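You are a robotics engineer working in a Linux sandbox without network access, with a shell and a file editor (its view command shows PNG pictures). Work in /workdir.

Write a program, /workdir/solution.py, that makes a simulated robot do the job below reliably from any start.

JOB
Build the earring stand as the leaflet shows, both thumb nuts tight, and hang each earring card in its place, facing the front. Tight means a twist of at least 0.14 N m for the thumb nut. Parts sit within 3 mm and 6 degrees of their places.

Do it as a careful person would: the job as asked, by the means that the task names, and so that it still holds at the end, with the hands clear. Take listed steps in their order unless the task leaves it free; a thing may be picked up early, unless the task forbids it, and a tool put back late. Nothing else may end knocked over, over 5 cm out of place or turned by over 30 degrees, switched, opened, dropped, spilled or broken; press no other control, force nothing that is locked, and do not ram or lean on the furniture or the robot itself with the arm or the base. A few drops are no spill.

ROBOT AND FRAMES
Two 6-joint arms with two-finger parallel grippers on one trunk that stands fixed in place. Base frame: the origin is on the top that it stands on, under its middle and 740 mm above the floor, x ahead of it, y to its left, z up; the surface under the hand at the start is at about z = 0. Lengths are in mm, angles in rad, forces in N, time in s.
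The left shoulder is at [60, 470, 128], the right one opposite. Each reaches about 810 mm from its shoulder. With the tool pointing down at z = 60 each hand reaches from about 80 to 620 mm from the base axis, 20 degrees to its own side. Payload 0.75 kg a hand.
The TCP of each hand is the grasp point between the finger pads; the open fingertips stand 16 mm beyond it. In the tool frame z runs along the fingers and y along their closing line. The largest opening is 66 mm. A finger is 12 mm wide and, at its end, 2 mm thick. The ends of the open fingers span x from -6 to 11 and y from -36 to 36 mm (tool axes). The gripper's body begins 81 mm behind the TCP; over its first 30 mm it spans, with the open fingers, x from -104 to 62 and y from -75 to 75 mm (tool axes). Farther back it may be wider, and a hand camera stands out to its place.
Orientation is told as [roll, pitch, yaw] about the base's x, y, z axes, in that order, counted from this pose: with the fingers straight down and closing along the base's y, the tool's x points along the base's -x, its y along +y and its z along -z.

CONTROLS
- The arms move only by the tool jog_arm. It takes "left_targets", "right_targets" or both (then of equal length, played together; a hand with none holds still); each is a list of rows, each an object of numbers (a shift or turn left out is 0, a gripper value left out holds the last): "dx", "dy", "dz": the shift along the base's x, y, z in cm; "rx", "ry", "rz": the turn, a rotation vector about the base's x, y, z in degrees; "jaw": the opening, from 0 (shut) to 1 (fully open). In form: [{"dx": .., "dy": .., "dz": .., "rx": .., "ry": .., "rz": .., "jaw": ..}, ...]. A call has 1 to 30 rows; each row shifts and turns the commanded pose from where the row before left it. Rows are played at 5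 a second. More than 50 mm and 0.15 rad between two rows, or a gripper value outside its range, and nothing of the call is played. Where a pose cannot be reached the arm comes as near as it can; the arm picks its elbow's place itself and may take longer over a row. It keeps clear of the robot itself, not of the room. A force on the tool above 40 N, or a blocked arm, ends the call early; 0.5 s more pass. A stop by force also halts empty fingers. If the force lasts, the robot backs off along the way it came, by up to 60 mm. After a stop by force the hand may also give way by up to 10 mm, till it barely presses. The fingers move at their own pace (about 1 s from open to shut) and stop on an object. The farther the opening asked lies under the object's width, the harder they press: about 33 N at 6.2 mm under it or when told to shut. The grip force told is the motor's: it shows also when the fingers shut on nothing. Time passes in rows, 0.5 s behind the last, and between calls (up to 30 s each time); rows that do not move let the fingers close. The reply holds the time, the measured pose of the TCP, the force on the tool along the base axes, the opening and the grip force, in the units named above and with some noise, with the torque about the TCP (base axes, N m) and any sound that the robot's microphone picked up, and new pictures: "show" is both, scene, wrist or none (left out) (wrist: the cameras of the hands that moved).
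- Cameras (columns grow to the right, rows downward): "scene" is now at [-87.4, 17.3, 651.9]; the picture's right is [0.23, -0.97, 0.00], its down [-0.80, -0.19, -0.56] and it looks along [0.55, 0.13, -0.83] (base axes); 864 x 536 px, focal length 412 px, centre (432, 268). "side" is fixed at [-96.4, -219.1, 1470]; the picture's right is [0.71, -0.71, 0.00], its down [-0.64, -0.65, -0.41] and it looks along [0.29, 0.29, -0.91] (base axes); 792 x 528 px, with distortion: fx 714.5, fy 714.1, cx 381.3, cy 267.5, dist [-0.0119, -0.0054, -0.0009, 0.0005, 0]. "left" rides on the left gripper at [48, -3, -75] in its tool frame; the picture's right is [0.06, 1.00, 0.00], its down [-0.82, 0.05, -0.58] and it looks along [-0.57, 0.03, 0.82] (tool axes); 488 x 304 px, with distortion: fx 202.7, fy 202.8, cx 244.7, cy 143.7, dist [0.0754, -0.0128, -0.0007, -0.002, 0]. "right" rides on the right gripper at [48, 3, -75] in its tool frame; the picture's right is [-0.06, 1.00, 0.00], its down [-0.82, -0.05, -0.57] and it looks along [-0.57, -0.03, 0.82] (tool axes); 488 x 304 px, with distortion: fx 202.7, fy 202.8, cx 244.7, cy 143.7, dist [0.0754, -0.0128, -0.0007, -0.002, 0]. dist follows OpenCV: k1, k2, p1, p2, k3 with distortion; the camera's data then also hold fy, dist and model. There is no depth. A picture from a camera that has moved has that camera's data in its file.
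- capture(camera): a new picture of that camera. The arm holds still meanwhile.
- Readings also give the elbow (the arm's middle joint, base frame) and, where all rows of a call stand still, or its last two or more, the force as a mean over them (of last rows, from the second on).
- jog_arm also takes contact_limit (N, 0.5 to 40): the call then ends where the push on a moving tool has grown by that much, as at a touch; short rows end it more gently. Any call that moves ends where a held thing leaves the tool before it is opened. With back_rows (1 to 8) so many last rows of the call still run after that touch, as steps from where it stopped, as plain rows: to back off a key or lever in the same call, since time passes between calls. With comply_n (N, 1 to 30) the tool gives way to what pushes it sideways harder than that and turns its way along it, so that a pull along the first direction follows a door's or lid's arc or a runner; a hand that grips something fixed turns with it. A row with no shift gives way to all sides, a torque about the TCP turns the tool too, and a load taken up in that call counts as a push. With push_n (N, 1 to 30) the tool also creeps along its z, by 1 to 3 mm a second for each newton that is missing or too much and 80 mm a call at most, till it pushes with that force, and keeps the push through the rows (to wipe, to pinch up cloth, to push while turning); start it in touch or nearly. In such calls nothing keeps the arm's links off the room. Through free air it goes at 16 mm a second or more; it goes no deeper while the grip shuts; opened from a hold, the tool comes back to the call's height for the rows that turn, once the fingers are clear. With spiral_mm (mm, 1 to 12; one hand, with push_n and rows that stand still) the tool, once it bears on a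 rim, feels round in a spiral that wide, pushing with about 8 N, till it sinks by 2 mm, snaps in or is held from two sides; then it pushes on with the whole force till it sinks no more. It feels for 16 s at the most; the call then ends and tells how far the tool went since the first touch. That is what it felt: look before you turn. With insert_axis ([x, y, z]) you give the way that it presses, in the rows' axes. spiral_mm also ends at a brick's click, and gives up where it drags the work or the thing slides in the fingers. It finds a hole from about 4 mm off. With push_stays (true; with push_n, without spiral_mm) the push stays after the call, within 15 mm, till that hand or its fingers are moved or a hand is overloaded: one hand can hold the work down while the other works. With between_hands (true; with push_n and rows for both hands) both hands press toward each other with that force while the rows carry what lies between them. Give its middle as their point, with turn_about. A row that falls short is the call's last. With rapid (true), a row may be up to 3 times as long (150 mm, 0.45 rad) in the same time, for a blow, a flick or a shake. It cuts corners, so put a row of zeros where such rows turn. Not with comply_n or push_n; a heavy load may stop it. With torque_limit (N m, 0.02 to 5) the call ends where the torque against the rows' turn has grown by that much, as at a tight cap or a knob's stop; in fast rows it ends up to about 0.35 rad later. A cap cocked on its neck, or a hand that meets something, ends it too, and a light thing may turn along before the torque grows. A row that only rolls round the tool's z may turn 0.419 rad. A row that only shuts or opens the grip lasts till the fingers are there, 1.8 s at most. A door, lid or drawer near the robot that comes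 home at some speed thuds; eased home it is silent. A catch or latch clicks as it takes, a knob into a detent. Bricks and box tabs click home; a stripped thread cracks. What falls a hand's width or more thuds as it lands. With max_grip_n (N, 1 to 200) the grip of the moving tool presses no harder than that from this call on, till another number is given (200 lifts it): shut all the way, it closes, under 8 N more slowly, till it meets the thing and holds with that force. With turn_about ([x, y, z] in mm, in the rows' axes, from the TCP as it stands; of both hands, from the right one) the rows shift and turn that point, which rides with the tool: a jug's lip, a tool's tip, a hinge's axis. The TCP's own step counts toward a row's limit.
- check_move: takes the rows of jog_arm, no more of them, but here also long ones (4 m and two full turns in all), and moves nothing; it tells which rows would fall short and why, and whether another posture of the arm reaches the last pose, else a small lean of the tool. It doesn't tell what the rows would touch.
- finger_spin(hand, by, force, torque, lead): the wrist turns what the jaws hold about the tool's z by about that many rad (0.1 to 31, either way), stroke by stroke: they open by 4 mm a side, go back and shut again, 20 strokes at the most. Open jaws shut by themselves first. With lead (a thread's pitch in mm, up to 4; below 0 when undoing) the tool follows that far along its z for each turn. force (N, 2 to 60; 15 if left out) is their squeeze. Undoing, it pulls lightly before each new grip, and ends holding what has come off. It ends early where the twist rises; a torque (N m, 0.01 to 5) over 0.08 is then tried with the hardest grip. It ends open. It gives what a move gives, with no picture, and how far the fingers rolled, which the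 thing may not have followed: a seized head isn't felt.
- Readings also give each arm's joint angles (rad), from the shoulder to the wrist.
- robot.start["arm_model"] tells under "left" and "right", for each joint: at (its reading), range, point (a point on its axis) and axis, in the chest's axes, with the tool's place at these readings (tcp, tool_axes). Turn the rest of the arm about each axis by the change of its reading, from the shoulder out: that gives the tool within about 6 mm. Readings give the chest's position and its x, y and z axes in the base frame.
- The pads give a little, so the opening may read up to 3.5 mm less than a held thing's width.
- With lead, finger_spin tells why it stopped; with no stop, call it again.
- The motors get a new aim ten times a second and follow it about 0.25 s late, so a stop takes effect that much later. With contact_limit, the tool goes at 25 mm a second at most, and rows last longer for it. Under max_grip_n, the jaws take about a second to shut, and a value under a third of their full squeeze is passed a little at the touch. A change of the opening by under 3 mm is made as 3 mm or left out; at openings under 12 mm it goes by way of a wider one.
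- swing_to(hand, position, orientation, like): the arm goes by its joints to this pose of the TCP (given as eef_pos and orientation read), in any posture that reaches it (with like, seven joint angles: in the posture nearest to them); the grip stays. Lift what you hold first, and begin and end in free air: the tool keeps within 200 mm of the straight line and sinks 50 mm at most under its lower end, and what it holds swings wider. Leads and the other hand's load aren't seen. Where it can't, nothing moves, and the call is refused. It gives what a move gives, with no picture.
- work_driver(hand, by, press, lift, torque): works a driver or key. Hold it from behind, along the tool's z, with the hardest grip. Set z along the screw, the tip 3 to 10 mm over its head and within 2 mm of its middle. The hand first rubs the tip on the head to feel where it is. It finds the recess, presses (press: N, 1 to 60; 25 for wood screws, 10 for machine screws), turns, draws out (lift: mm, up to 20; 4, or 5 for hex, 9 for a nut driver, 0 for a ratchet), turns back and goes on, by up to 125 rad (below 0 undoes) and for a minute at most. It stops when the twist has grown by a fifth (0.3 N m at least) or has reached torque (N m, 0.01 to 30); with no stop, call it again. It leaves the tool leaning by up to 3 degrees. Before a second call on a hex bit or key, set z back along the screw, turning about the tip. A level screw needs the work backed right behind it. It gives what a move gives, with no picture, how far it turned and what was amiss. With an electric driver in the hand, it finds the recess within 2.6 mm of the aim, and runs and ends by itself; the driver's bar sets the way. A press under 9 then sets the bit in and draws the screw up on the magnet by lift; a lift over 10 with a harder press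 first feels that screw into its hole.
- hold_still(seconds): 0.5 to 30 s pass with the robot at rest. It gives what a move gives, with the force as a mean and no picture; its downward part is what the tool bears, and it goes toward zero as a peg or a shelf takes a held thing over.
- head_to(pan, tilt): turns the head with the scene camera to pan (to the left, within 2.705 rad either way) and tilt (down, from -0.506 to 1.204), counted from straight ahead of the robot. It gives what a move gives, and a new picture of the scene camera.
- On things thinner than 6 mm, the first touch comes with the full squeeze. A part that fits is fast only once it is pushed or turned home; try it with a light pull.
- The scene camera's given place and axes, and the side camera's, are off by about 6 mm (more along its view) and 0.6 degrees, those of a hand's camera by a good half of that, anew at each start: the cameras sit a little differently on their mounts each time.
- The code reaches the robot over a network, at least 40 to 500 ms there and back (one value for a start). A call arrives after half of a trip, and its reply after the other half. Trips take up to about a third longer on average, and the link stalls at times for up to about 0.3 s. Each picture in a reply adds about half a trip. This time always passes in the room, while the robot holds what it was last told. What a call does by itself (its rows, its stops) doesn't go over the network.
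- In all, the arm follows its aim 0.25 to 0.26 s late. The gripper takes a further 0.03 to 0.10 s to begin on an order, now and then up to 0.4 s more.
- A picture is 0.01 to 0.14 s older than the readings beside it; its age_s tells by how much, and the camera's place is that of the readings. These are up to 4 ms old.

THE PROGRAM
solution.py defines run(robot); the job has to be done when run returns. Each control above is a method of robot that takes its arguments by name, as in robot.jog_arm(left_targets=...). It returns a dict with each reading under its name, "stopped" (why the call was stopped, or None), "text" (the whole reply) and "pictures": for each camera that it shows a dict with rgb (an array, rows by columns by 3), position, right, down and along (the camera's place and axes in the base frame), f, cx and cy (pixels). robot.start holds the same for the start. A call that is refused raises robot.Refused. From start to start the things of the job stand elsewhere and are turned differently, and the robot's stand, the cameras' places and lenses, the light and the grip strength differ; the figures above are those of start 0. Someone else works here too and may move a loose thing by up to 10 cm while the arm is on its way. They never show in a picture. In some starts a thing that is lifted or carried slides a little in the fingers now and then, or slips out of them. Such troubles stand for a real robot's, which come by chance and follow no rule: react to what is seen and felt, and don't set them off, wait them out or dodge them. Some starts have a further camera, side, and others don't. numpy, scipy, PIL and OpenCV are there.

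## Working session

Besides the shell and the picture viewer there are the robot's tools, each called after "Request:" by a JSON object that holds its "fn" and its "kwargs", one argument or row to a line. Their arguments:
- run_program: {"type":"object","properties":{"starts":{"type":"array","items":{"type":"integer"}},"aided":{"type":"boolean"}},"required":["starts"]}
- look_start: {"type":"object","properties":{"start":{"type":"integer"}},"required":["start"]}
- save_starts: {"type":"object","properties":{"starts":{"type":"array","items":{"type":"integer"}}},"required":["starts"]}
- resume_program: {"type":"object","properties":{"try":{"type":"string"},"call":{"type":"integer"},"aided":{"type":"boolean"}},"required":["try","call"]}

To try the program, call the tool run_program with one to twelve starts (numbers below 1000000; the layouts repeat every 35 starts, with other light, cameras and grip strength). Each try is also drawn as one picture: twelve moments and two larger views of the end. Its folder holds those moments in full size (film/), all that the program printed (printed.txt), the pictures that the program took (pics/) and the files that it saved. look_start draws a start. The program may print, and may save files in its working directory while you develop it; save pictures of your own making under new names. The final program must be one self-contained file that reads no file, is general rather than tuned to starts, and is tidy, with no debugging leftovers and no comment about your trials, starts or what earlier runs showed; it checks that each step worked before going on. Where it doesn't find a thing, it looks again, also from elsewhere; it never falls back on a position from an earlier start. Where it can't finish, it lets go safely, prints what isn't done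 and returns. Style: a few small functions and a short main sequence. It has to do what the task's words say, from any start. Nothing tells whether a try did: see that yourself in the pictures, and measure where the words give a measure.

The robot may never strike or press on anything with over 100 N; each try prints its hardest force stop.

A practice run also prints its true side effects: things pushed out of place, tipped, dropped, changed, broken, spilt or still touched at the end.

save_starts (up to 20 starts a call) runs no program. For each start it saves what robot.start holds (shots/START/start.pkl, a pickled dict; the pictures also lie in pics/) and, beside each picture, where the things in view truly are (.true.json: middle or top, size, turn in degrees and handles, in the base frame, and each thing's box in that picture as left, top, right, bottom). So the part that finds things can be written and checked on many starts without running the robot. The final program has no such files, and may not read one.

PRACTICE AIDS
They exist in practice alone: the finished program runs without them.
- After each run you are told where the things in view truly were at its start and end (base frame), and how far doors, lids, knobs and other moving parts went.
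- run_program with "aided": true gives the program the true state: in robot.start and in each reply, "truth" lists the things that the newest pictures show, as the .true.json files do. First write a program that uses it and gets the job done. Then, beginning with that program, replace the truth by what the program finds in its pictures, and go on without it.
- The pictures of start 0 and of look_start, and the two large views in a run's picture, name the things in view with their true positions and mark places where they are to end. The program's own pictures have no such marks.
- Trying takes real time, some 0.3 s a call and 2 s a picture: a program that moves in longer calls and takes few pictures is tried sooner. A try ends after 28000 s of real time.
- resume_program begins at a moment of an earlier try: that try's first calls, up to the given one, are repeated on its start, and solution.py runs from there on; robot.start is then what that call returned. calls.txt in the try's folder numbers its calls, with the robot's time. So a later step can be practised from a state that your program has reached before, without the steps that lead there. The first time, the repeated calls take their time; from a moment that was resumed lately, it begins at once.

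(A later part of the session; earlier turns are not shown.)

```bash
cd /workdir && cat src/h_sides.py src/i_nuts.py src/j_bars.py src/k_tray.py src/l_cards.py
```

```text
# ---------------------------------------------------------------- the steps

SIDE_GRIP = hand_at((0, -37, 42), 90, -4)


def take_side(cell, side):
    cell.travel(raised(cell.where(side) @ SIDE_GRIP, 32), jaw=32)
    cell.track(side.frame)
    if not cell.locate(side, spread(1, 1), 0.35):
        raise Trouble("a side is not where it was")
    cell.settle(cell.where(side) @ SIDE_GRIP, 2.5)
    cell.seize(side, 5.2)
    cell.go(raised(cell.world.where(), 25))


def seat_side(cell, side, x):
    def at(dx, dy, height, turn=0):
        target = pose((x + dx, STUD_Y + dy, TOP + height), (0, 0, turn)) @ pose((0, -STUD_Y, 0))
        return cell.carrying(side, cell.world.where("stand") @ target)

    def height():
        return place(cell.within(side, "stand"), (0, STUD_Y, 0))[2] - TOP

    cell.travel(at(-np.sign(x) * 18, -12, 28))
    for _ in range(8):
        cell.track("stand")
        cell.locate_held(side)
        cell.settle(at(0, 0, 22), 1.2)
        cell.go(at(0, 0, 12), speed=5, pressing=True)
        if height() < 15:
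            cell.go(at(0, 0, 5), speed=5, pressing=True)
            if height() > 7:
                cell.go(*[at(0, 0, 5, turn) for turn in (1.5, -1.5, 0)], speed=2, pressing=True)
        if height() < 7:
            cell.go(at(0, 0, -2), speed=5, pressing=True)
            if height() < 2.5:
                break
        cell.go(at(0, 0, 26), at(-np.sign(x) * 18, -12, 28))
    else:
        raise Trouble("a side does not go onto its stud")
    cell.go(at(0, 0, 0), pressing=True)
    cell.release(side, 24, "stand", pose((x, 0, TOP)))
    cell.go(raised(cell.world.where(), 30))




TIGHT = 0.14  # N m


def spot_nut(cell, nut, reach):
    """Finds a loose nut in the last picture, within reach of where it should lie."""
    expected, ground = nut.at, cell.relief([nut]).under(nut.at[:3, 3]).clip(0, 18)
    maps = edge_maps(cell.picture(), cell.bodies([part for part in cell.parts if part is not nut]))
    for nut.at in candidates(cell.view, maps, NUT, pose((*expected[:2, 3], ground)), reach, [0])[:2]:
        if cell.locate(nut, spread((1.5, 1.5, 0.5), 0.1), 0.4):
            return
    nut.at = expected
    raise Trouble("a nut is not where it was")


def take_nut(cell, nut):
    def grip():
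        grips = [pose(nut.at[:3, 3], (0, 0, yaw)) @ hand_at((-2.5, 0, 5), 0, pitch)
                 for yaw in range(0, 360, 20) for pitch in (0, 8)]
        return cell.easiest(grips, 40, [0, 4] * 18, [nut])

    nut.shape, nut.frame, nut.at = NUT, "table", upright(cell.where(nut))
    cell.travel(raised(grip(), 40), jaw=40)
    cell.look("tool", "stand", "tray")
    spot_nut(cell, nut, 30)
    target = inv(nut.at) @ grip()
    cell.travel(raised(nut.at @ target, 15))
    cell.look("tool")
    spot_nut(cell, nut, 8)
    cell.settle(nut.at @ target, 1.2)
    nut.at[:3, :3] = pose(rpy=(0, 0, np.degrees(turn_about_z(cell.world.where() @ DOWN))))[:3, :3]
    cell.seize(nut, 20.5)
    cell.go(raised(cell.world.where(), 25))


def stroke_ends(cell, x):
    """The hand's turns, in the stand's frame, between which it can turn a nut without touching the side."""
    middle = cell.leaning(cell.world.where("stand") @ hand_at((x, STUD_Y, 29), -90))[1][5]
    return np.degrees(np.clip(middle + np.radians([40, -40]), -3, 3) - middle) - 90


def start_nut(cell, nut, x):
    """Sets the held nut on its stud, pecking round where it stays on top, and gives it a first turn."""
    (first, last), held = stroke_ends(cell, x), nut.at

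    def at(height, dx=0, dy=0, turn=first):
        return cell.carrying(nut, cell.world.where("stand") @ pose((x, STUD_Y, height), (0, 0, turn)) @ pose((dx, dy, 0)))

    for ring in (1.3, 1.8, 1.3):
        cell.travel(at(46, 12))
        cell.track("stand")
        nut.at = held
        cell.locate(nut, spread((1.5, 0.5, 1), 1))
        for aside in [(0, 0), *circle(0, 0, ring, 5)]:
            cell.settle(at(38, *aside), 1.2)
            cell.go(at(27, *aside), speed=4, pressing=True)
            if cell.within(nut, "stand")[2, 3] < 31.3:
                cell.go(at(27, *aside, last), pressing=True)
                cell.release(nut, 32, "stand", pose((x, STUD_Y, 28)))
                return
            cell.go(at(38, *aside))
    raise Trouble("a nut does not go onto its stud")


def centre_on_nut(cell, nut, x, turn, offset):
    """Brings the open fingers round a nut on its stud, the middle of the pads by offset beside its axis."""
    def at():
        return cell.world.where("stand") @ pose((x, STUD_Y, TOP + FOOT), (0, 0, turn)) @ hand_at((-offset, 0, 4))

    cell.arm.grip(32)
    cell.go(at())
    cell.track("stand")
    cell.locate(nut, spread((0.3, 0.3, 2), 0.1))
    cell.settle(at(), 1.3)
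    cell.arm.send(cell.arm.relax())
    return cell.arm.goal[5]


def run_nut_down(cell, nut, x):
    """Turns a nut stroke by stroke until it resists; tells the twist that the wrist reads without a load."""
    arm, (first, last), free = cell.arm, stroke_ends(cell, x), []
    while len(free) * (first - last) < 11 * 360:
        start = centre_on_nut(cell, nut, x, first, 2.5)
        for _ in range(8):
            arm.send([opening(32), *arm.roll(start, 22), {}, opening(0)])
            if not arm.send(arm.roll(start + np.radians(last - first), 12), torque_limit=0.12):
                return np.median(free)
            free.append(arm.twist())
            if arm.width < 12:
                cell.hand_over(nut, "table")
                raise Trouble("a nut is not on its stud")
            if arm.width < 19.7:
                break
    raise Trouble("a nut does not take to its thread")


def wrench_nut(cell, nut, x):
    """Turns a seated nut on by small steps, until the pads slip over its facets; tells the highest twist read."""
    arm, start, twists = cell.arm, centre_on_nut(cell, nut, x, np.mean(stroke_ends(cell, x)) + 20, 0), [0, 0]
    arm.grip(0)
    for angle in start - np.radians(np.arange(4, 41, 3)):
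        arm.send(arm.roll(angle, 2))
        twists.append(arm.twist() * (arm.width > 19.7))
        if np.mean(twists[-2:]) > 0.32:
            break
    arm.grip(32)
    return np.convolve(twists, (0.5, 0.5)).max()


def tighten_nut(cell, nut, x):
    """Tells whether two strokes have reached the twist that is asked for."""
    tight_strokes = 0
    for _ in range(4):
        free = run_nut_down(cell, nut, x)
        tight_strokes += sum(wrench_nut(cell, nut, x) - free >= TIGHT for _ in range(2))
        if tight_strokes >= 2:
            break
    nut.at = pose((x, STUD_Y, TOP + FOOT))
    cell.go(raised(cell.world.where(), 20))
    return tight_strokes >= 2
HALF_TURN = pose(rpy=(0, 0, 180))


def inspect(cell, point, azimuths=(90, -90), distance=170):
    """Looks at a point of the stand from the front or from the back, whichever is easier."""
    views = [cell.world.where("stand") @ looking_at(np.array(point), distance, azimuth + aside, elevation)
             for azimuth in azimuths for aside, elevation in ((0, 45), (20, 45), (-20, 45), (0, 55), (0, 65))]
    cell.travel(cell.easiest(views, 66, [0, 1, 1, 2, 4] * len(azimuths)), jaw=66)
    cell.track("stand")


def bar_grip(cell, bar, seat):
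    """The easiest way to take a bar by its middle and to seat it: its pose, the grip and its place, either way round."""
    relief, ways = cell.relief([part for part in cell.parts if part.name in ("rack", "rail", "sign")]), []
    for pitch in (0, -6, 6, -12, 12, -18, 18, -24, 24):
        grip = hand_at((0, 0, 8 if bar.name == "rail" else 23), 180, pitch)
        taking = [(cell.awkwardness(cell.where(bar) @ m @ grip, 0, relief), m) for m in (np.eye(4), HALF_TURN)]
        seating = [(cell.awkwardness(cell.world.where("stand") @ raised(seat @ m @ grip, 20), 0, relief), m)
                   for m in (np.eye(4), HALF_TURN)]
        (a, turn), (b, way) = (min(marks, key=lambda mark: mark[0]) for marks in (taking, seating))
        ways.append((a + b + abs(pitch) / 4, bar.at @ turn, grip, seat @ way))
    return min(ways, key=lambda way: way[0])[1:]


def take_bar(cell, bar, grip):
    """Looks at one end of an upright bar, then takes it by the middle, keeping a little off the sign in the rack."""
    def at(x, height):
        return cell.world.where(bar.frame) @ pose((1, 0, height)) @ bar.at @ pose((x, 0, 0)) @ grip

    cell.travel(at(55, 30), jaw=11)
    cell.track(bar.frame)
    if not cell.locate(bar, spread((2.5, 0.4, 0.3), (2, 0.1, 0.2)), 0.4):
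        raise Trouble(f"the {bar.name} is not where it was")
    cell.go(at(0, 30))
    cell.track(bar.frame)
    cell.settle(at(0, bar.shape.points[:, 2].max() / 2 + 7), 1.3)
    cell.settle(at(0, 0), 2)
    cell.seize(bar, 2.3)
    cell.go(raised(cell.world.where(), 22))


def seat_bar(cell, bar, seat):
    """Sets the bar down beside its notches and draws it across them until it has dropped in."""
    def at(*offset):
        return cell.carrying(bar, cell.world.where("stand") @ seat @ pose(offset))

    def height():
        return (inv(seat) @ cell.within(bar, "stand"))[2, 3]

    cell.travel(at(40, -4, 32))
    cell.track("stand")
    for _ in range(4):
        cell.go(at(0, -4, 26))
        cell.track("stand")
        cell.settle(at(0, -4, 20), 1.2)
        cell.go(at(0, -4, 13), at(3, -4, 11), at(-3, -4, 9), at(0, -4, 6), speed=2, pressing=True)
        beside = height()
        cell.go(*[at(0, y, beside - down) for y, down in ((-4, 0.5), (5, 1), (-5, 2), (5, 3), (-4, 4.5), (2, 6))],
                at(0, 0, beside - 10), speed=2, pressing=True)
        if height() < max(beside - 5.5, 1.5):
            break
    else:
        raise Trouble(f"the {bar.name} does not go into its notches")
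    cell.go(at(0, 0, height()), pressing=True)
    cell.release(bar, 14, "stand", seat)
    cell.go(raised(cell.world.where(), 35))


def bar_is_seated(cell, bar, seat):
    inspect(cell, place(seat, (0, 0, 10)))
    if not cell.locate(bar, spread((1.5, 1, 4), (2, 2, 0.5))):
        raise Trouble(f"the {bar.name} is not on the stand")
    return place(inv(seat) @ bar.at, [(SIDE_X, 0, 0), (-SIDE_X, 0, 0)])[:, 2].max() < 2.5



def straighten_sign(cell, sign):
    """The sign can stay leaning in its notches; a grip on its top sets it upright."""
    for _ in range(4):
        sign.at = sign.seat
        inspect(cell, place(sign.seat, (0, 0, 20)))
        seen = cell.locate(sign, moved(spread((1, 0.5, 0.5), (4, 0.3, 0.3)), pose((0, 0, 6))))
        if seen and tilt(sign.at) < 3.5:
            return
        grips = [sign.seat @ hand_at((0, 0, 39), yaw, pitch) for yaw in (0, 180) for pitch in (0, -10, 10, -20, 20)]
        stand = cell.world.where("stand")
        grip = inv(stand) @ cell.easiest([stand @ grip for grip in grips], 20, [0, 1, 1, 2, 2] * 2, [sign])
        cell.travel(raised(stand @ grip, 20), jaw=20)
        cell.track("stand")
        cell.settle(cell.world.where("stand") @ grip, 1)
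        cell.arm.grip(0)
        cell.arm.grip(20)
        cell.go(raised(cell.world.where(), 20))
    raise Trouble("the sign does not stand upright")
MAST = np.r_[np.insert(circle(0, 0, 60), 2, 20, 1), np.insert(circle(0, 0, 30), 2, 300, 1)]
CARD_REACH = 570


def tray_room(cell, places, hand):
    """For each place: the free room round the tray, and round a square of half-width hand above it."""
    points = np.concatenate([MAST, *[place(cell.where(p), p.shape.points[::9]) for p in cell.parts if p.frame != "tray"]])
    gaps = abs((points[:, :2] - places[:, None]) @ cell.world.where("tray")[:2, :2]).max(-1)
    return (gaps - np.interp(points[:, 2], (60, 115), (80, hand))).min(-1)


def tray_shift(cell):
    """The straight pull, about along the tray, after which the cards are best in reach with room for the hand."""
    tray, pulls = cell.world.where("tray"), []
    corners = np.array(rectangle(-56, 56, -56, 56)) @ tray[:2, :2].T - cell.arm.shoulder[:2]
    for angle in range(-21, 22, 3):
        places = place(tray @ pose(rpy=(0, 0, angle)), [(0, -k, 0) for k in range(0, 330, 10)])[:, :2]
        room = np.minimum(tray_room(cell, places, 95), places[:, 1] + 70)
        tolls = np.cumsum(1 + 10 * (np.maximum(25 - room, 0) / 19) ** 3)
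        beyond = np.maximum(norm(places[:, None] + corners, axis=-1).max(-1) - CARD_REACH, 0)
        marks = tolls + beyond + 1.5 * np.maximum(15 - tray_room(cell, places, 130), 0) + abs(angle) / 3
        pulls.append((marks.min(), places[marks.argmin()]))
    return place(inv(tray), (*min(pulls, key=lambda pull: pull[0])[1], 0))


def slide_tray(cell, start, end, jaw, shift, turn=0):
    """Lowers the fingers to the start and takes the tray along to the end, both in the tray's frame."""
    cell.travel(raised(cell.world.where("tray") @ start, 50), jaw=jaw)
    cell.track("tray")
    tray = cell.world.where("tray")
    cell.settle(raised(tray @ start, 42), 2)
    cell.go(tray @ start)
    cell.go(tray @ end, speed=28, pressing=True)
    cell.world.put("tray", tray @ pose(shift, (0, 0, turn)), 6, 5)
    backed = pose(-13 * tray[:3, :3] @ unit(shift)) @ cell.world.where()
    cell.go(backed, raised(backed, 45))
    middle = cell.world.where("tray")[:3, 3]
    azimuth = np.degrees(np.arctan2(*(middle - cell.arm.shoulder)[1::-1]))
    views = [looking_at(middle, 230, azimuth + aside, 65) for aside in (0, 30, -30)]
    cell.travel(cell.easiest(views, 66), jaw=66)
    cell.track("tray")


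def fetch_tray(cell):
    """Draws the tray into reach, with a fingertip behind the foot of a card in its near row; notes where it has stood."""
    relief = cell.relief([part for part in cell.parts if part.frame == "tray"])
    for _ in range(4):
        tray, shift = cell.world.where("tray"), tray_shift(cell)
        if norm(shift) < 25:
            return
        places = [tray @ pose(share * shift) for share in np.linspace(0, 1, 6)]
        grips = [(hand_at((0, -54, 23), yaw, pitch), abs(pitch) / 4) for yaw in (0, 180) for pitch in (0, -8, 8, -16, 16)]
        grip = min(grips, key=lambda g: g[1] + max(cell.awkwardness(m @ g[0], 28, relief) for m in places))[0]
        cell.tray_trail.append(tray)
        turn = np.degrees(np.arctan2(shift[0], -shift[1])) * (1 - np.exp(-norm(shift) / 120))
        slide_tray(cell, grip, pose(shift, (0, 0, turn)) @ pose((0, -19, 0)) @ grip, 28, shift, turn)
    raise Trouble("the tray does not come nearer")


def return_tray(cell):
    """Pushes the tray back by its near edge the way it came; the hand leans away from the mast at first."""
    for _ in range(12):
        if not cell.tray_trail:
            return
        shift = (inv(cell.world.where("tray")) @ cell.tray_trail[-1])[:3, 3]
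        if shift[1] < 25:
            cell.tray_trail.pop()
            continue
        slant = np.clip(shift[0] / shift[1], -0.45, 0.45)
        shift[0] = slant * shift[1]
        slide_tray(cell, hand_at((-80 * slant, -100, 10), 90, 12), hand_at(shift + (-80 * slant, -86, 10), 90, -8),
                   66, shift)
    raise Trouble("the tray does not go back")


CARD_ROWS = [("pink", "black", "pink"), ("teal", "cream", "teal"), ("black", "cream", "black")]  # from the lowest rail up


def card_seat(column, row):
    y, z = NOTCHES[row]
    return pose((52 * (column - 1), y, TOP + z + 6))


def card_grip(cell, card, seat):
    """The easiest way to hold a card by its hook, both where it is and at its place."""
    relief, ways = cell.relief([part for part in cell.parts if part.name in CARDS]), []
    for yaw in (0, 180):
        for pitch in (0, -4, 4, -8, 8, -12, 12, -16, 16):
            grip = hand_at((0, 0, -4), yaw, pitch)
            mark = (cell.awkwardness(raised(cell.where(card) @ grip, 5), 26, relief)
                    + cell.awkwardness(cell.world.where("stand") @ seat @ grip, 14, relief))
            ways.append((mark + abs(pitch) / 4, grip))
    return min(ways, key=lambda way: way[0])[1]


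def take_card(cell, card, grip):
    cell.travel(raised(cell.where(card) @ grip, 22), jaw=15 if card.frame == "stand" else 26)
    cell.track(card.frame)
    doubt = moved(spread((3, 0.3, 0.4), (4, 0.3, 0.3)), pose((0, -3, 0 if card.frame == "stand" else -44)))
    if not cell.locate(card, doubt, 0.4, [card.at @ pose((x, 0, 0)) for x in (8, -8, 16, -16)]):
        raise Trouble(f"the {card.name} card is not where it was")
    target = upright(cell.where(card)) @ grip
    cell.settle(raised(target, 10), 1.5)
    cell.settle(target, 1.2)
    cell.seize(card, 7.1, 0.75)
    card.at = inv(grip)
    cell.go(raised(cell.world.where(), 18), speed=6)


def hang_card(cell, card, seat):
    """Brings the card's back up to the rail, then lowers its hook over it; under the sign, the hand leans forward."""
    lean = 8 if seat[1, 3] > 40 else 0

    def at(height, back):
        return cell.carrying(card, cell.world.where("stand") @ seat @ pose((0, back - lean / 5, height), (lean, 0, 0)))

    cell.travel(at(22, -8))
    for _ in range(4):
        cell.track("stand")
        cell.locate_held(card, 0.3)
        cell.settle(at(15, -3), 1.2)
        cell.go(at(13, 0.5), at(1, 0.5), speed=4, pressing=True)
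        if cell.within(card, "stand")[2, 3] < seat[2, 3] + 4:
            break
        cell.go(at(15, 0), at(22, -8))
    else:
        raise Trouble(f"the {card.name} card does not go onto its rail")
    cell.release(card, 13, "stand", seat)
    cell.go(cell.world.where() @ pose((0, 0, -24)), speed=8)


def set_card_back(cell, card, seat, depth):
    """Pushes a card's hook back against the rail with shut fingers; else its weight tips the rail forward."""
    def at(back, up=0):
        return cell.world.where("stand") @ seat @ pose((0, back - 7, up - 3)) @ hand

    ways = [pose(rpy=(8, 0, 0)) @ hand_at((0, 0, 0), yaw, pitch) for yaw in (0, 180) for pitch in (0, -8, 8)]
    relief = cell.relief([part for part in cell.parts if part.name in CARDS])
    hand = min(ways, key=lambda way: cell.awkwardness(cell.world.where("stand") @ seat @ pose((0, -10, 0)) @ way, 0, relief))
    cell.travel(at(-7, 25), jaw=0)
    cell.track("stand")
    cell.settle(at(-6), 1.5)
    cell.go(at(depth), speed=3, pressing=True)
    cell.go(at(-7), at(-9, 25), speed=8)


def card_is_hung(cell, card, seat, aside=2.2):
    """Whether the last picture shows the card in its place."""
    seen = cell.locate(card, spread((2.5, 0.7, 1), (4, 0.5, 0.5)), 0.35)
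    return seen and (abs((inv(seat) @ card.at)[:3, 3]) < (aside, 4, 2.5)).all()
```

```bash
cd /workdir && cat src/m_search.py src/n_vise.py
```

```text
# ---------------------------------------------------------------- finding a part that has fallen

TINTS = np.array([[1, 1, 1], [-1, 1, 0], [0, -1, 1]]).T / (1.2, 0.07, 0.07)  # log colour to brightness and two tints
HALF_TURNS = [np.diag([*signs, 1.]) for signs in ((1, 1, 1), (1, -1, -1), (-1, 1, -1), (-1, -1, 1))]


def directed_edges(level):
    """For eight directions, how sharply an image steps at each pixel; soft grain and shade count for little."""
    y, x = np.mgrid[-6:7, -6:7]
    maps = []
    for turn in np.arange(8) * np.pi / 8:
        across, along = x * np.cos(turn) + y * np.sin(turn), y * np.cos(turn) - x * np.sin(turn)
        kernels = [across * np.exp(-0.5 * (across / width) ** 2 - along ** 2 / 10) for width in (0.8, 1.7)]
        sharp, soft = (cv2.filter2D(level.astype(np.float32), -1, k / (k * across).sum()) for k in kernels)
        maps.append(np.sqrt(np.maximum((sharp * (sharp - soft)).mean(2), 0)))
    return np.array(maps)


class Sight:
    """A picture as evidence for a missing part: its colour, and edges that the known bodies do not explain."""

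    def __init__(self, view, bodies, colour):
        self.view, self.bodies, self.to_view = view, bodies, inv(view.pose).astype(np.float32)
        face, body, planes, colours = view.draw(bodies)
        self.near = (planes[face] * view.rays(np.indices(view.size).T)).sum(-1).astype(np.float32)
        hidden = np.array([shape.faces[0][2] in (MASK, PAPER) for shape, _ in bodies] + [False])[body[face]]
        free = cv2.erode((view.valid & ~hidden).astype(np.uint8), np.ones((9, 9))) > 0
        seen, expected = np.log(view.light), colours[face]
        found = directed_edges(seen)
        faint = FAINT + 2 * np.median(found.max(0)[free])
        found = found ** 2 / (found ** 2 + faint ** 2) * (found / (found.max(0) + 1e-6)) ** 3
        drawn = directed_edges(np.random.default_rng(0).random((len(planes), 6))[face])
        drawn = (drawn > 0.03) & (drawn > 0.5 * drawn.max(0))
        new = [free & (cv2.dilate(edges.astype(np.uint8), np.ones((3, 3))) == 0) for edges in drawn]
        seen = seen - np.median((seen - expected)[free], 0)
        misfit = [norm((seen - c) @ TINTS, axis=-1) for c in (expected, np.log(np.array(colour) * 0.85 + 18))]
        tint = (np.minimum(cv2.erode(misfit[0], np.ones((3, 3))), 3.5) - np.minimum(misfit[1], 4)) / 3
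        inside = (TINT * np.clip(tint, -0.5, 1) - BUSY * (found.max(0) - 0.15)) * free
        self.maps = {}
        for blur in (4, 2, 1):
            maps = [cv2.dilate(edges * ok, np.ones((blur // 2 * 2 + 1,) * 2)) for edges, ok in zip(found, new)]
            maps = [m - (cv2.blur(m, (25, 25)) + BIAS) * ok for m, ok in zip(maps, new)]
            self.maps[blur] = np.array([cv2.GaussianBlur(m, (0, 0), blur * 0.6) for m in [*maps, inside]], np.float32)

    def evidence(self, points, directions, blur):
        """How well points (x, y, z along the last axis but one) go with edges in these directions, or with a face."""
        x, y, z = np.moveaxis(self.to_view[:3, :3] @ points + self.to_view[:3, 3:], -2, 0)
        dx, dy, dz = np.moveaxis(self.to_view[:3, :3] @ directions, -2, 0)
        near = 1 / np.maximum(z, NEAR)
        x, y = x * near, y * near
        kind = np.rint(np.arctan2(dx - x * dz, y * dz - dy) * np.float32(8 / np.pi)).astype(np.int32) & 7
        u, v = (np.clip(a * np.float32(f) + np.float32(c + 0.5), 0, n - 1).astype(np.int32)
                for a, f, c, n in zip((x, y), self.view.focal, self.view.centre, self.view.size))
        return self.maps[blur][np.where(directions.any(-2), kind, 8), v, u] * (self.near[v, u] < near * 1.02)


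FAINT, TINT, BUSY, BIAS = 0.006, 0.6, 0.3, 0.08


class Probes:
    """Points on a shape's sharp edges, with their directions and the faces beside them, and points within its faces."""

    def __init__(self, shape, count):
        e = np.array([edge for edge in shape.edges if edge[2] @ edge[3] < 0.87])
        lengths = np.cumsum(norm(e[:, 1] - e[:, 0], axis=1))
        at = np.interp((np.arange(count) + 0.5) / count * lengths[-1], np.r_[0, lengths], np.arange(len(e) + 1))
        e = e[at.astype(int)]
        points = e[:, 0] + (at % 1)[:, None] * (e[:, 1] - e[:, 0])
        inner = points.mean(0) + (points[::3] - points.mean(0)) * np.resize([0.85, 0.6, 0.75, 0.4], (len(e[::3]), 1))
        self.points, self.directions, *self.normals = (
            np.r_[a, b].T.astype(np.float32) for a, b in
            ((points, inner), (unit(e[:, 1] - e[:, 0]), 0 * inner), (e[:, 2], 0 * inner + 1), (e[:, 3], 0 * inner - 1)))

    def facing(self, eyes):
        return np.any([eyes @ n > (n * self.points).sum(0) for n in self.normals], 0)

    def marks(self, poses, sights, blur):
        turns, shifts = poses[:, :3, :3], poses[:, :3, 3:]
        points, directions = turns @ self.points + shifts, turns @ self.directions
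        return sum(sight.evidence(points, directions, blur)
                   * self.facing(((sight.view.pose[:3, 3:] - shifts) * turns).sum(1).astype(np.float32))
                   for sight in sights).mean(1)


def many(turns, shifts):
    poses = np.tile(np.eye(4, dtype=np.float32), (len(shifts), 1, 1))
    poses[:, :3, :3], poses[:, :3, 3] = turns.as_matrix(), shifts
    return poses


def random_turns(size, count, rng):
    """Ways in which a thing of this size may lie, lean or stand; lying is the most likely."""
    faces = Rotation.from_euler("xy", [(0, 90), (90, 0), (0, 0), (0, -90), (-90, 0), (180, 0)], degrees=True)
    lying = faces[rng.choice(6, count, p=np.tile(size ** -0.7, 2) / 2 / (size ** -0.7).sum())]
    tilts = rng.normal(size=(count, 3)) * rng.choice([0.03, 0.15, 0.45], (count, 1))
    return Rotation.from_rotvec(tilts) * Rotation.from_euler("z", rng.uniform(0, 2 * np.pi, (count, 1))) * lying


def rough_poses(sights, probes, turns, centre, reach, step=4):
    """For each turn, the best place on a grid round the centre."""
    rim, span = int(norm(probes.points, axis=0).max() / step) + 2, 2 * reach // step
    size, corner = (2 * rim + 14, span + 2 * rim, span + 2 * rim), np.r_[centre[:2] - reach - rim * step, 0]
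    grid = (np.indices(size).reshape(3, -1)[::-1] * step + corner[:, None]).astype(np.float32)
    kinds = np.array([pose(rpy=(0, up, turn))[:3, 0] for up, count in ((0, 8), (40, 4), (-40, 4), (90, 1))
                      for turn in np.arange(count) * 180 / count] + [np.zeros(3)], np.float32)
    volumes = np.array([(200 / len(sights) * sum(sight.evidence(grid, kind[:, None], 4) for sight in sights))
                        .astype(np.int16).reshape(size) for kind in kinds])
    shifts = []
    for turn in turns.as_matrix():
        cells = np.rint(turn @ probes.points / step).astype(int)
        kind = np.where(probes.directions.any(0), abs(kinds @ turn @ probes.directions).argmax(0), -1)
        offset, total = np.array([rim, rim, -cells[2].min()]), np.zeros((14, span, span), np.int16)
        for k, x, y, z in np.c_[kind, cells.T + offset][probes.facing(turn[2] * 300)]:
            total += volumes[k, z:z + 14, y:y + span, x:x + span]
        shifts.append(corner + step * (np.unravel_index(total.argmax(), total.shape)[::-1] + offset))
    return many(turns, shifts)


def likely_poses(shape, sights, reliefs, centre, reach, count=4000):
    """The poses of a shape that go best with the sights and rest on something."""
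    rng, middle, size = np.random.default_rng(len(sights)), pose(shape.middle), np.ptp(shape.points, axis=0)
    few, more = (Probes(shape.at(inv(middle)), number) for number in (60, 180))
    levers = np.hypot(np.roll(size, 1), np.roll(size, 2)) / 2

    def marks(poses, probes, blur):
        points = np.moveaxis(poses[:, :3, :3] @ few.points + poses[:, :3, 3:], 1, 2)
        amiss = np.maximum(reliefs[0].lift(points) - 14, 0) + np.maximum(-reliefs[1].lift(points, 4) - 3, 0)
        return np.concatenate([probes.marks(some, sights, blur) for some in np.array_split(poses, len(poses) // 500 + 1)]) - amiss / 50

    poses = rough_poses(sights, few, random_turns(size, count, rng), centre, reach)
    poses = poses[np.argsort(-marks(poses, few, 4))]
    for keep, probes, blur, rounds in ((300, few, 4, 3), (100, few, 2, 6), (8, more, 2, 5), (12, more, 1, 14)):
        coarse = np.c_[poses[:, :3, 3] / 12, poses[:, :3, :2].reshape(-1, 6) * 2]
        poses = poses[np.sort(np.unique(np.rint(coarse), axis=0, return_index=True)[1])[:keep]]
        if keep == 8:
            poses = (poses[:, None] @ np.float32(HALF_TURNS)).reshape(-1, 4, 4)
        for _ in range(rounds):
            steps = rng.normal(size=(len(poses), 50, 6)) * rng.choice([0.3, 1, 2.5], (len(poses), 50, 1)) * blur
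            steps = (steps * rng.choice([0, 1], steps.shape) * (np.arange(50) > 0)[:, None]).reshape(-1, 6)
            tries = np.repeat(poses, 50, 0) @ many(Rotation.from_rotvec(steps[:, 3:] / levers), steps[:, :3] * (size / 100 + 0.6))
            found = marks(tries, probes, blur).reshape(-1, 50)
            poses = tries[np.arange(len(poses)) * 50 + found.argmax(1)]
        poses = poses[np.argsort(-found.max(1))]
    return list(poses[:10] @ inv(middle))



def sights_of(cell, part, point, distance, count):
    """Looks at a point from as many sides as the hand can get to."""
    relief, tools, sights = cell.relief(), [], []
    for azimuth in np.arange(count) * 360 / count + distance:
        ways = [looking_at(point, distance, azimuth + aside, up, 24) for up in (58, 68) for aside in (0, -20, 20)]
        marks = np.array([cell.awkwardness(way, 66, relief) for way in ways]) + (0, 1, 1, 2, 3, 3)
        tools += [ways[marks.argmin()]] * bool(marks.min() < 20)
    for tool in sorted(tools, key=lambda tool: cell.leaning(tool)[1][5]):
        cell.travel(tool, jaw=66)
        cell.look(*World.FLAT)
        others = cell.bodies([other for other in cell.parts if other is not part])
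        sights.append(Sight(cell.picture(), others, part.shape.faces[0][2]))
    return sights


def refined(shape, m, sights):
    """Fits a shape to the sights one after the other; tells how well its edges and colours match, and its pose."""
    cov, scores, weights = spread(3, 4), [0], [10]
    for sight in sights:
        fit = Fit(sight.view, shape, inv(sight.view.pose) @ m, cov, sight.bodies)
        if fit.share > 0.35:
            m, cov = sight.view.pose @ fit.pose, fit.cov + spread(1.2, 0.7)
        scores.append(fit.share + likeness(sight.view, shape, fit.pose, sight.bodies))
        weights.append(fit.count)
    return np.average(scores, weights=weights), m


def look_closely(cell, part, sights):
    """Finds a part's exact pose from near by, also if it lies the other way round; tells how well it fits."""
    near, middle = sights_of(cell, part, cell.middle(part), 150 + norm(np.ptp(part.shape.points, axis=0)) / 3, 5), pose(part.shape.middle)
    guesses = [cell.where(part) @ middle @ turn @ inv(middle) for turn in HALF_TURNS]
    if sights:
        guesses += likely_poses(part.shape, sights + near, supports(cell, part), cell.middle(part), 24, 12000)
    found = [refined(part.shape, m, near) for m in guesses]
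    score, m = max(found, key=lambda item: item[0])
    cell.world.put("stray", m, 2, 2)
    part.frame, part.at = "stray", np.eye(4)
    DUMP(cell, part, sights, near, found)
    sights += near
    return score


def supports(cell, part):
    return [cell.relief([other for other in cell.parts if other.name not in ("base", "rack", "tray")]), cell.relief([part])]


def search(cell, part):
    """Finds a part that is not where it should be: round where it was lost, then round the other things."""
    sights, home, best = [], cell.where(part), (0.75, None)
    for centre in (part.sought_at, part.sought_at, *[cell.world.where(frame)[:3, 3] for frame in World.FLAT]):
        part.frame, part.at = "table", home
        sights += sights_of(cell, part, np.r_[centre[:2], 20], 300 + len(sights), 6)
        guesses = [home, *likely_poses(part.shape, sights, supports(cell, part), centre, 180)]
        found = [refined(part.shape, m, sights) for m in guesses]
        print("FAR", [round(float(score), 2) for score, _ in found])
        part.at = max(found, key=lambda item: item[0])[1]
        best = max(best, (look_closely(cell, part, sights), cell.where(part)), key=lambda item: item[0])
        if best[0] > 0.9:
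            break
    if best[1] is None:
        raise Trouble(f"the {part.name} is not to be found")
    cell.world.put("stray", best[1], 2, 2)
    part.sought_at = None
# ---------------------------------------------------------------- standing a fallen part up again
# The left hand picks it up as it lies. The right hand, held level like a vise, takes it over and rolls it upright.

LEVEL = hand_at((0, 0, 0), 0, -90)
VISE = pose((220, 45, 245), (0, 0, 73)) @ LEVEL
WRIST = Shape((PALM + box(-30, 30, -40, 40, -81, -32, MASK) + box(-60, 60, -75, 75, -260, -90, MASK)).faces)
HOLDS = {  # where a part can be picked up: a point, the axis along which the fingers shut, and the width there
    "rail": [((x, 0, 10), axis, width) for x in range(-75, 76, 15) for axis, width in ((2, 20), (1, 3))],
    "sign": [((x, 0, 23), axis, width) for x in range(-75, 76, 15) for axis, width in ((2, 46), (1, 3))],
    "side": [((0, 44, -7.5), 1, 40), ((0, 77, 132), 1, 21),
             *[((0, y, z), 0, 6) for y, z in ((55, 95), (20, 65), (-20, 35), (35, 15))]],
    **dict.fromkeys(CARDS, [((0, -1.5, -3), 0, 36), ((0, -3.15, -23.4), 2, 50), ((0, 0, -1), 1, 7.9),
                            ((0, -3.15, -44), 1, 1.6)])}
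CLAMPS = {  # where the vise can take it
    "rail": [pose((-84, 0, 12)) @ LEVEL, HALF_TURN @ pose((-84, 0, 12)) @ LEVEL],
    "sign": [pose((-84, 0, 23)) @ LEVEL, HALF_TURN @ pose((-84, 0, 23)) @ LEVEL],
    "side": [pose((0, 72, 45), (0, 0, -90)) @ LEVEL],
    **dict.fromkeys(CARDS, [pose((0, -3.15, z), (0, 0, yaw)) @ pose((-8, 0, 0)) @ LEVEL
                            for z in (-42, -24) for yaw in (0, 180)])}


def holds(cell, part, steepest):
    """The tool's poses, in the part's frame, that hold it with the fingers about downward; and the widths."""
    for point, axis, width in HOLDS[part.name]:
        closing = [pose(rpy=(0, 0, -90)), np.eye(4), pose(rpy=(90, 0, 0))][axis]
        for turn, yaw in product(range(0, 360, 15), (0, 180)):
            hold = pose(point) @ closing @ pose(rpy=(0, turn, 0)) @ hand_at((0, 0, 0), yaw)
            x, y, z = place(TIP @ inv(hold), part.shape.points).T
            in_the_way = (z < -70) & (abs(x) < 110) | (z < 0) & (abs(x) < 5 - 0.3 * z) & (abs(abs(y) - width / 2 - 16.5) < 15)
            if tilt(cell.where(part) @ hold @ DOWN) < steepest and not in_the_way.any():
                yield hold, width


def picking_mark(cell, part, hold, width, relief):
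    tool, lever = cell.where(part) @ hold, place(TIP @ inv(hold), part.shape.points.mean(0))
    blocked = relief.lift(place(tool, hand_points(width + 12)))
    return cell.awkwardness(tool, width + 12, relief) + 5 * max(blocked + 1, 0) + tilt(tool @ DOWN) / 2 + norm(lever[:2]) / 5


def passing(part, hold, width):
    """How the vise best takes a part that is held so: a mark, the clamp and the vise's roll."""
    left, rolls, ways = KDTree(place(hold, hand_points(width + 12))), range(-170, 171, 5), []
    for k, clamp in enumerate(CLAMPS[part.name]):
        gap = left.query(place(clamp, hand_points(24)[::2]), distance_upper_bound=11)[0].min()
        leans = [tilt(VISE @ pose(rpy=(0, 0, roll)) @ inv(clamp) @ hold @ DOWN) for roll in rolls]
        ways.append((5 * max(11 - gap, 0) + min(leans) / 2 + k / 10, clamp, rolls[np.argmin(leans)]))
    return min(ways, key=lambda way: way[0])


def pick_up(cell, part, hold, width):
    """Takes a stray part with the fingertips down on whatever it lies on; a card's edges are held gently."""
    def at(back):
        return cell.where(part) @ hold @ pose((0, 0, -back))

    cell.travel(at(35), jaw=width + 12)
    cell.track("stray")
    cell.settle(at(14), 1.2)
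    cell.go(at(-4), speed=5, pressing=True)
    cell.seize(part, width - 0.7, 2, 8 if part.name in CARDS and width > 20 else 200)
    hanging = norm(place(TIP @ part.at, part.shape.points)[:, ::2], axis=1).max()
    cell.go(raised(cell.world.where(), 15), speed=6)
    park_vise(cell)
    cell.go(raised(cell.world.where(), min(hanging, 260 - cell.world.where()[2, 3])), speed=10)


def note_vise(cell):
    vise, right = cell.named("vise")[0], cell.right
    vise.shape, vise.at = fingers(right.width, RUBBER) + WRIST, inv(VISE) @ right.chain(right.q)[0]
    return vise


def bring_vise(cell, roll):
    right = cell.right
    right.grip(24)
    right.swing(VISE @ pose(rpy=(0, 0, np.copysign(90, roll))), np.array([1.2, 0, 2.2, 0, -0.6, np.copysign(1.6, roll)]))
    right.send(right.roll(np.radians(roll), 8))
    return note_vise(cell)


def park_vise(cell):
    right = cell.right
    if right.q[4] < 0:
        right.grip(40)
        right.follow(right.paced([right.posture(right.chain(right.q)[0] @ pose((0, 0, -45)), right.q)], 15))
        right.swing(pose(PARKED) @ DOWN, None)
        note_vise(cell)


def find_vise(cell, roll):
    """Sees where the right hand's fingers truly are when it is held out."""
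    cell.travel(pose((300, 300, 300)) @ DOWN)
    bring_vise(cell, roll)
    cell.world.put("vise", VISE, 11, 3)
    for azimuths in ((-30, -45, -60), (-160, -145, -130), (-20, -35, -50)):
        views = [looking_at(cell.world.where("vise")[:3, 3], 180, azimuth, up, 20) for azimuth in azimuths for up in (35, 45)]
        cell.travel(cell.easiest(views, 66, [0, 2, 1, 3, 2, 4]), jaw=66)
        cell.track("vise")
    cell.travel(pose((300, 300, 300)) @ DOWN)
    park_vise(cell)


def pass_to_vise(cell, part):
    """Puts the held part into the vise, which rolls it upright."""
    cell.look()
    cell.locate_held(part, 0.4, 98)
    width, right = cell.arm.width, cell.right
    _, clamp, roll = passing(part, inv(part.at), width)

    def at(out, vise):
        return cell.carrying(part, cell.world.where("vise") @ vise @ pose((0, 0, out)) @ inv(clamp))

    cell.travel(at(70, pose(rpy=(0, 0, roll))))
    cell.look()
    cell.locate_held(part)
    vise = bring_vise(cell, roll)
    cell.settle(at(25, vise.at), 2)
    cell.settle(at(0, vise.at), 1.5)
    right.grip(0)
    if not 0.5 < right.width < 9:
        right.grip(24)
        cell.go(at(70, vise.at))
        raise Trouble(f"the right hand does not get hold of the {part.name}")
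    cell.release(part, width + 12, "stray", np.eye(4))
    cell.world.put("stray", cell.world.where("vise") @ inv(clamp), 3, 4)
    cell.go(cell.world.where() @ pose((0, 0, -40)))
    cell.travel(pose((330, 300, 330)) @ DOWN, jaw=66)
    right.send(right.roll(0, 5))
    cell.world.put("stray", cell.where(note_vise(cell)) @ inv(clamp), 3, 4)
    if look_closely(cell, part, []) < 0.6:
        raise Trouble(f"the {part.name} is not in the right hand")


def lift_stray(cell, part):
    """Picks up a stray part by the hold that has most room, also for the vise."""
    relief = cell.relief([part])
    ways = [(picking_mark(cell, part, hold, width, relief), hold, width) for hold, width in holds(cell, part, 50)]
    ways = [(mark + passing(part, *way)[0], *way) for mark, *way in sorted(ways, key=lambda way: way[0])[:25]]
    mark, hold, width = min(ways, key=lambda way: way[0], default=(1000, None, None))
    print("HOLD", round(mark), width, hold is not None and (d6(hold @ inv(TIP))[:3].round(), round(tilt(cell.where(part) @ hold @ DOWN)), passing(part, hold, width)[::2]))
    if mark > 90:
        raise Trouble(f"the {part.name} lies where it cannot be gripped")
    if cell.right.width > 10:
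        find_vise(cell, passing(part, hold, width)[2])
    pick_up(cell, part, hold, width)


def set_down(cell, part, pitches=(0,)):
    """Puts the held part on a free spot of the table, as upright as these pitches of the hand allow."""
    relief, spots = cell.relief(), np.array(list(product(range(180, 400, 10), range(-20, 400, 10), [0])), float)
    spot = spots[sum(relief.under(spots, margin) > 0 for margin in range(10, 140, 10)).argmin()]
    hand = min((hand_at((0, 0, 0), 0, pitch) for pitch in pitches), key=lambda hand: tilt(hand @ part.at))
    hand = raised(hand, -place(hand @ part.at, part.shape.points)[:, 2].min())
    target = cell.easiest([pose(spot, (0, 0, yaw)) @ hand for yaw in range(0, 360, 20)], 40)
    cell.travel(raised(target, 15))
    cell.settle(raised(target, 8), 1.5)
    cell.go(raised(target, -1.5), speed=4, pressing=True)
    cell.release(part, cell.arm.width + 16, "table", target @ part.at)
    cell.go(raised(cell.world.where(), 30))


def turn_nut(cell, nut):
    """Turns a nut by up to a quarter turn towards upright: the hand leans one way to take it, the other to put it down."""
    relief, ways = cell.relief([nut]), []
    for yaw, pitch in product(range(0, 360, 10), range(-45, 46, 15)):
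        hold = inv(cell.where(nut)) @ hand_at(place(cell.where(nut), (0, 0, 8.5)) + (0, 0, 1), yaw, pitch)
        if abs(hold[2, 1]) < 0.12:
            ways.append((picking_mark(cell, nut, hold, 22, relief) + 2 * tilt(hold @ DOWN), hold))
    pick_up(cell, nut, min(ways, key=lambda way: way[0])[1], 21.2)
    set_down(cell, nut, range(-38, 39))
    look_closely(cell, nut, [])


def bring_upright(cell, part):
    """Sees to it that a part stands upright where it is thought to be, or is held from above."""
    if part.sought_at is not None:
        part.shape = WHOLE_NUT if part.name == "nut" else part.shape
        search(cell, part)
    for _ in range(4):
        if part.frame == "stray" and tilt(cell.where(part)) > 12:
            (turn_nut if part.name == "nut" else lift_stray)(cell, part)
        elif part.frame == "tool" and tilt(DOWN @ part.at) > 35 and part.name != "nut":
            pass_to_vise(cell, part)
        else:
            return
    raise Trouble(f"the {part.name} does not come upright")
```

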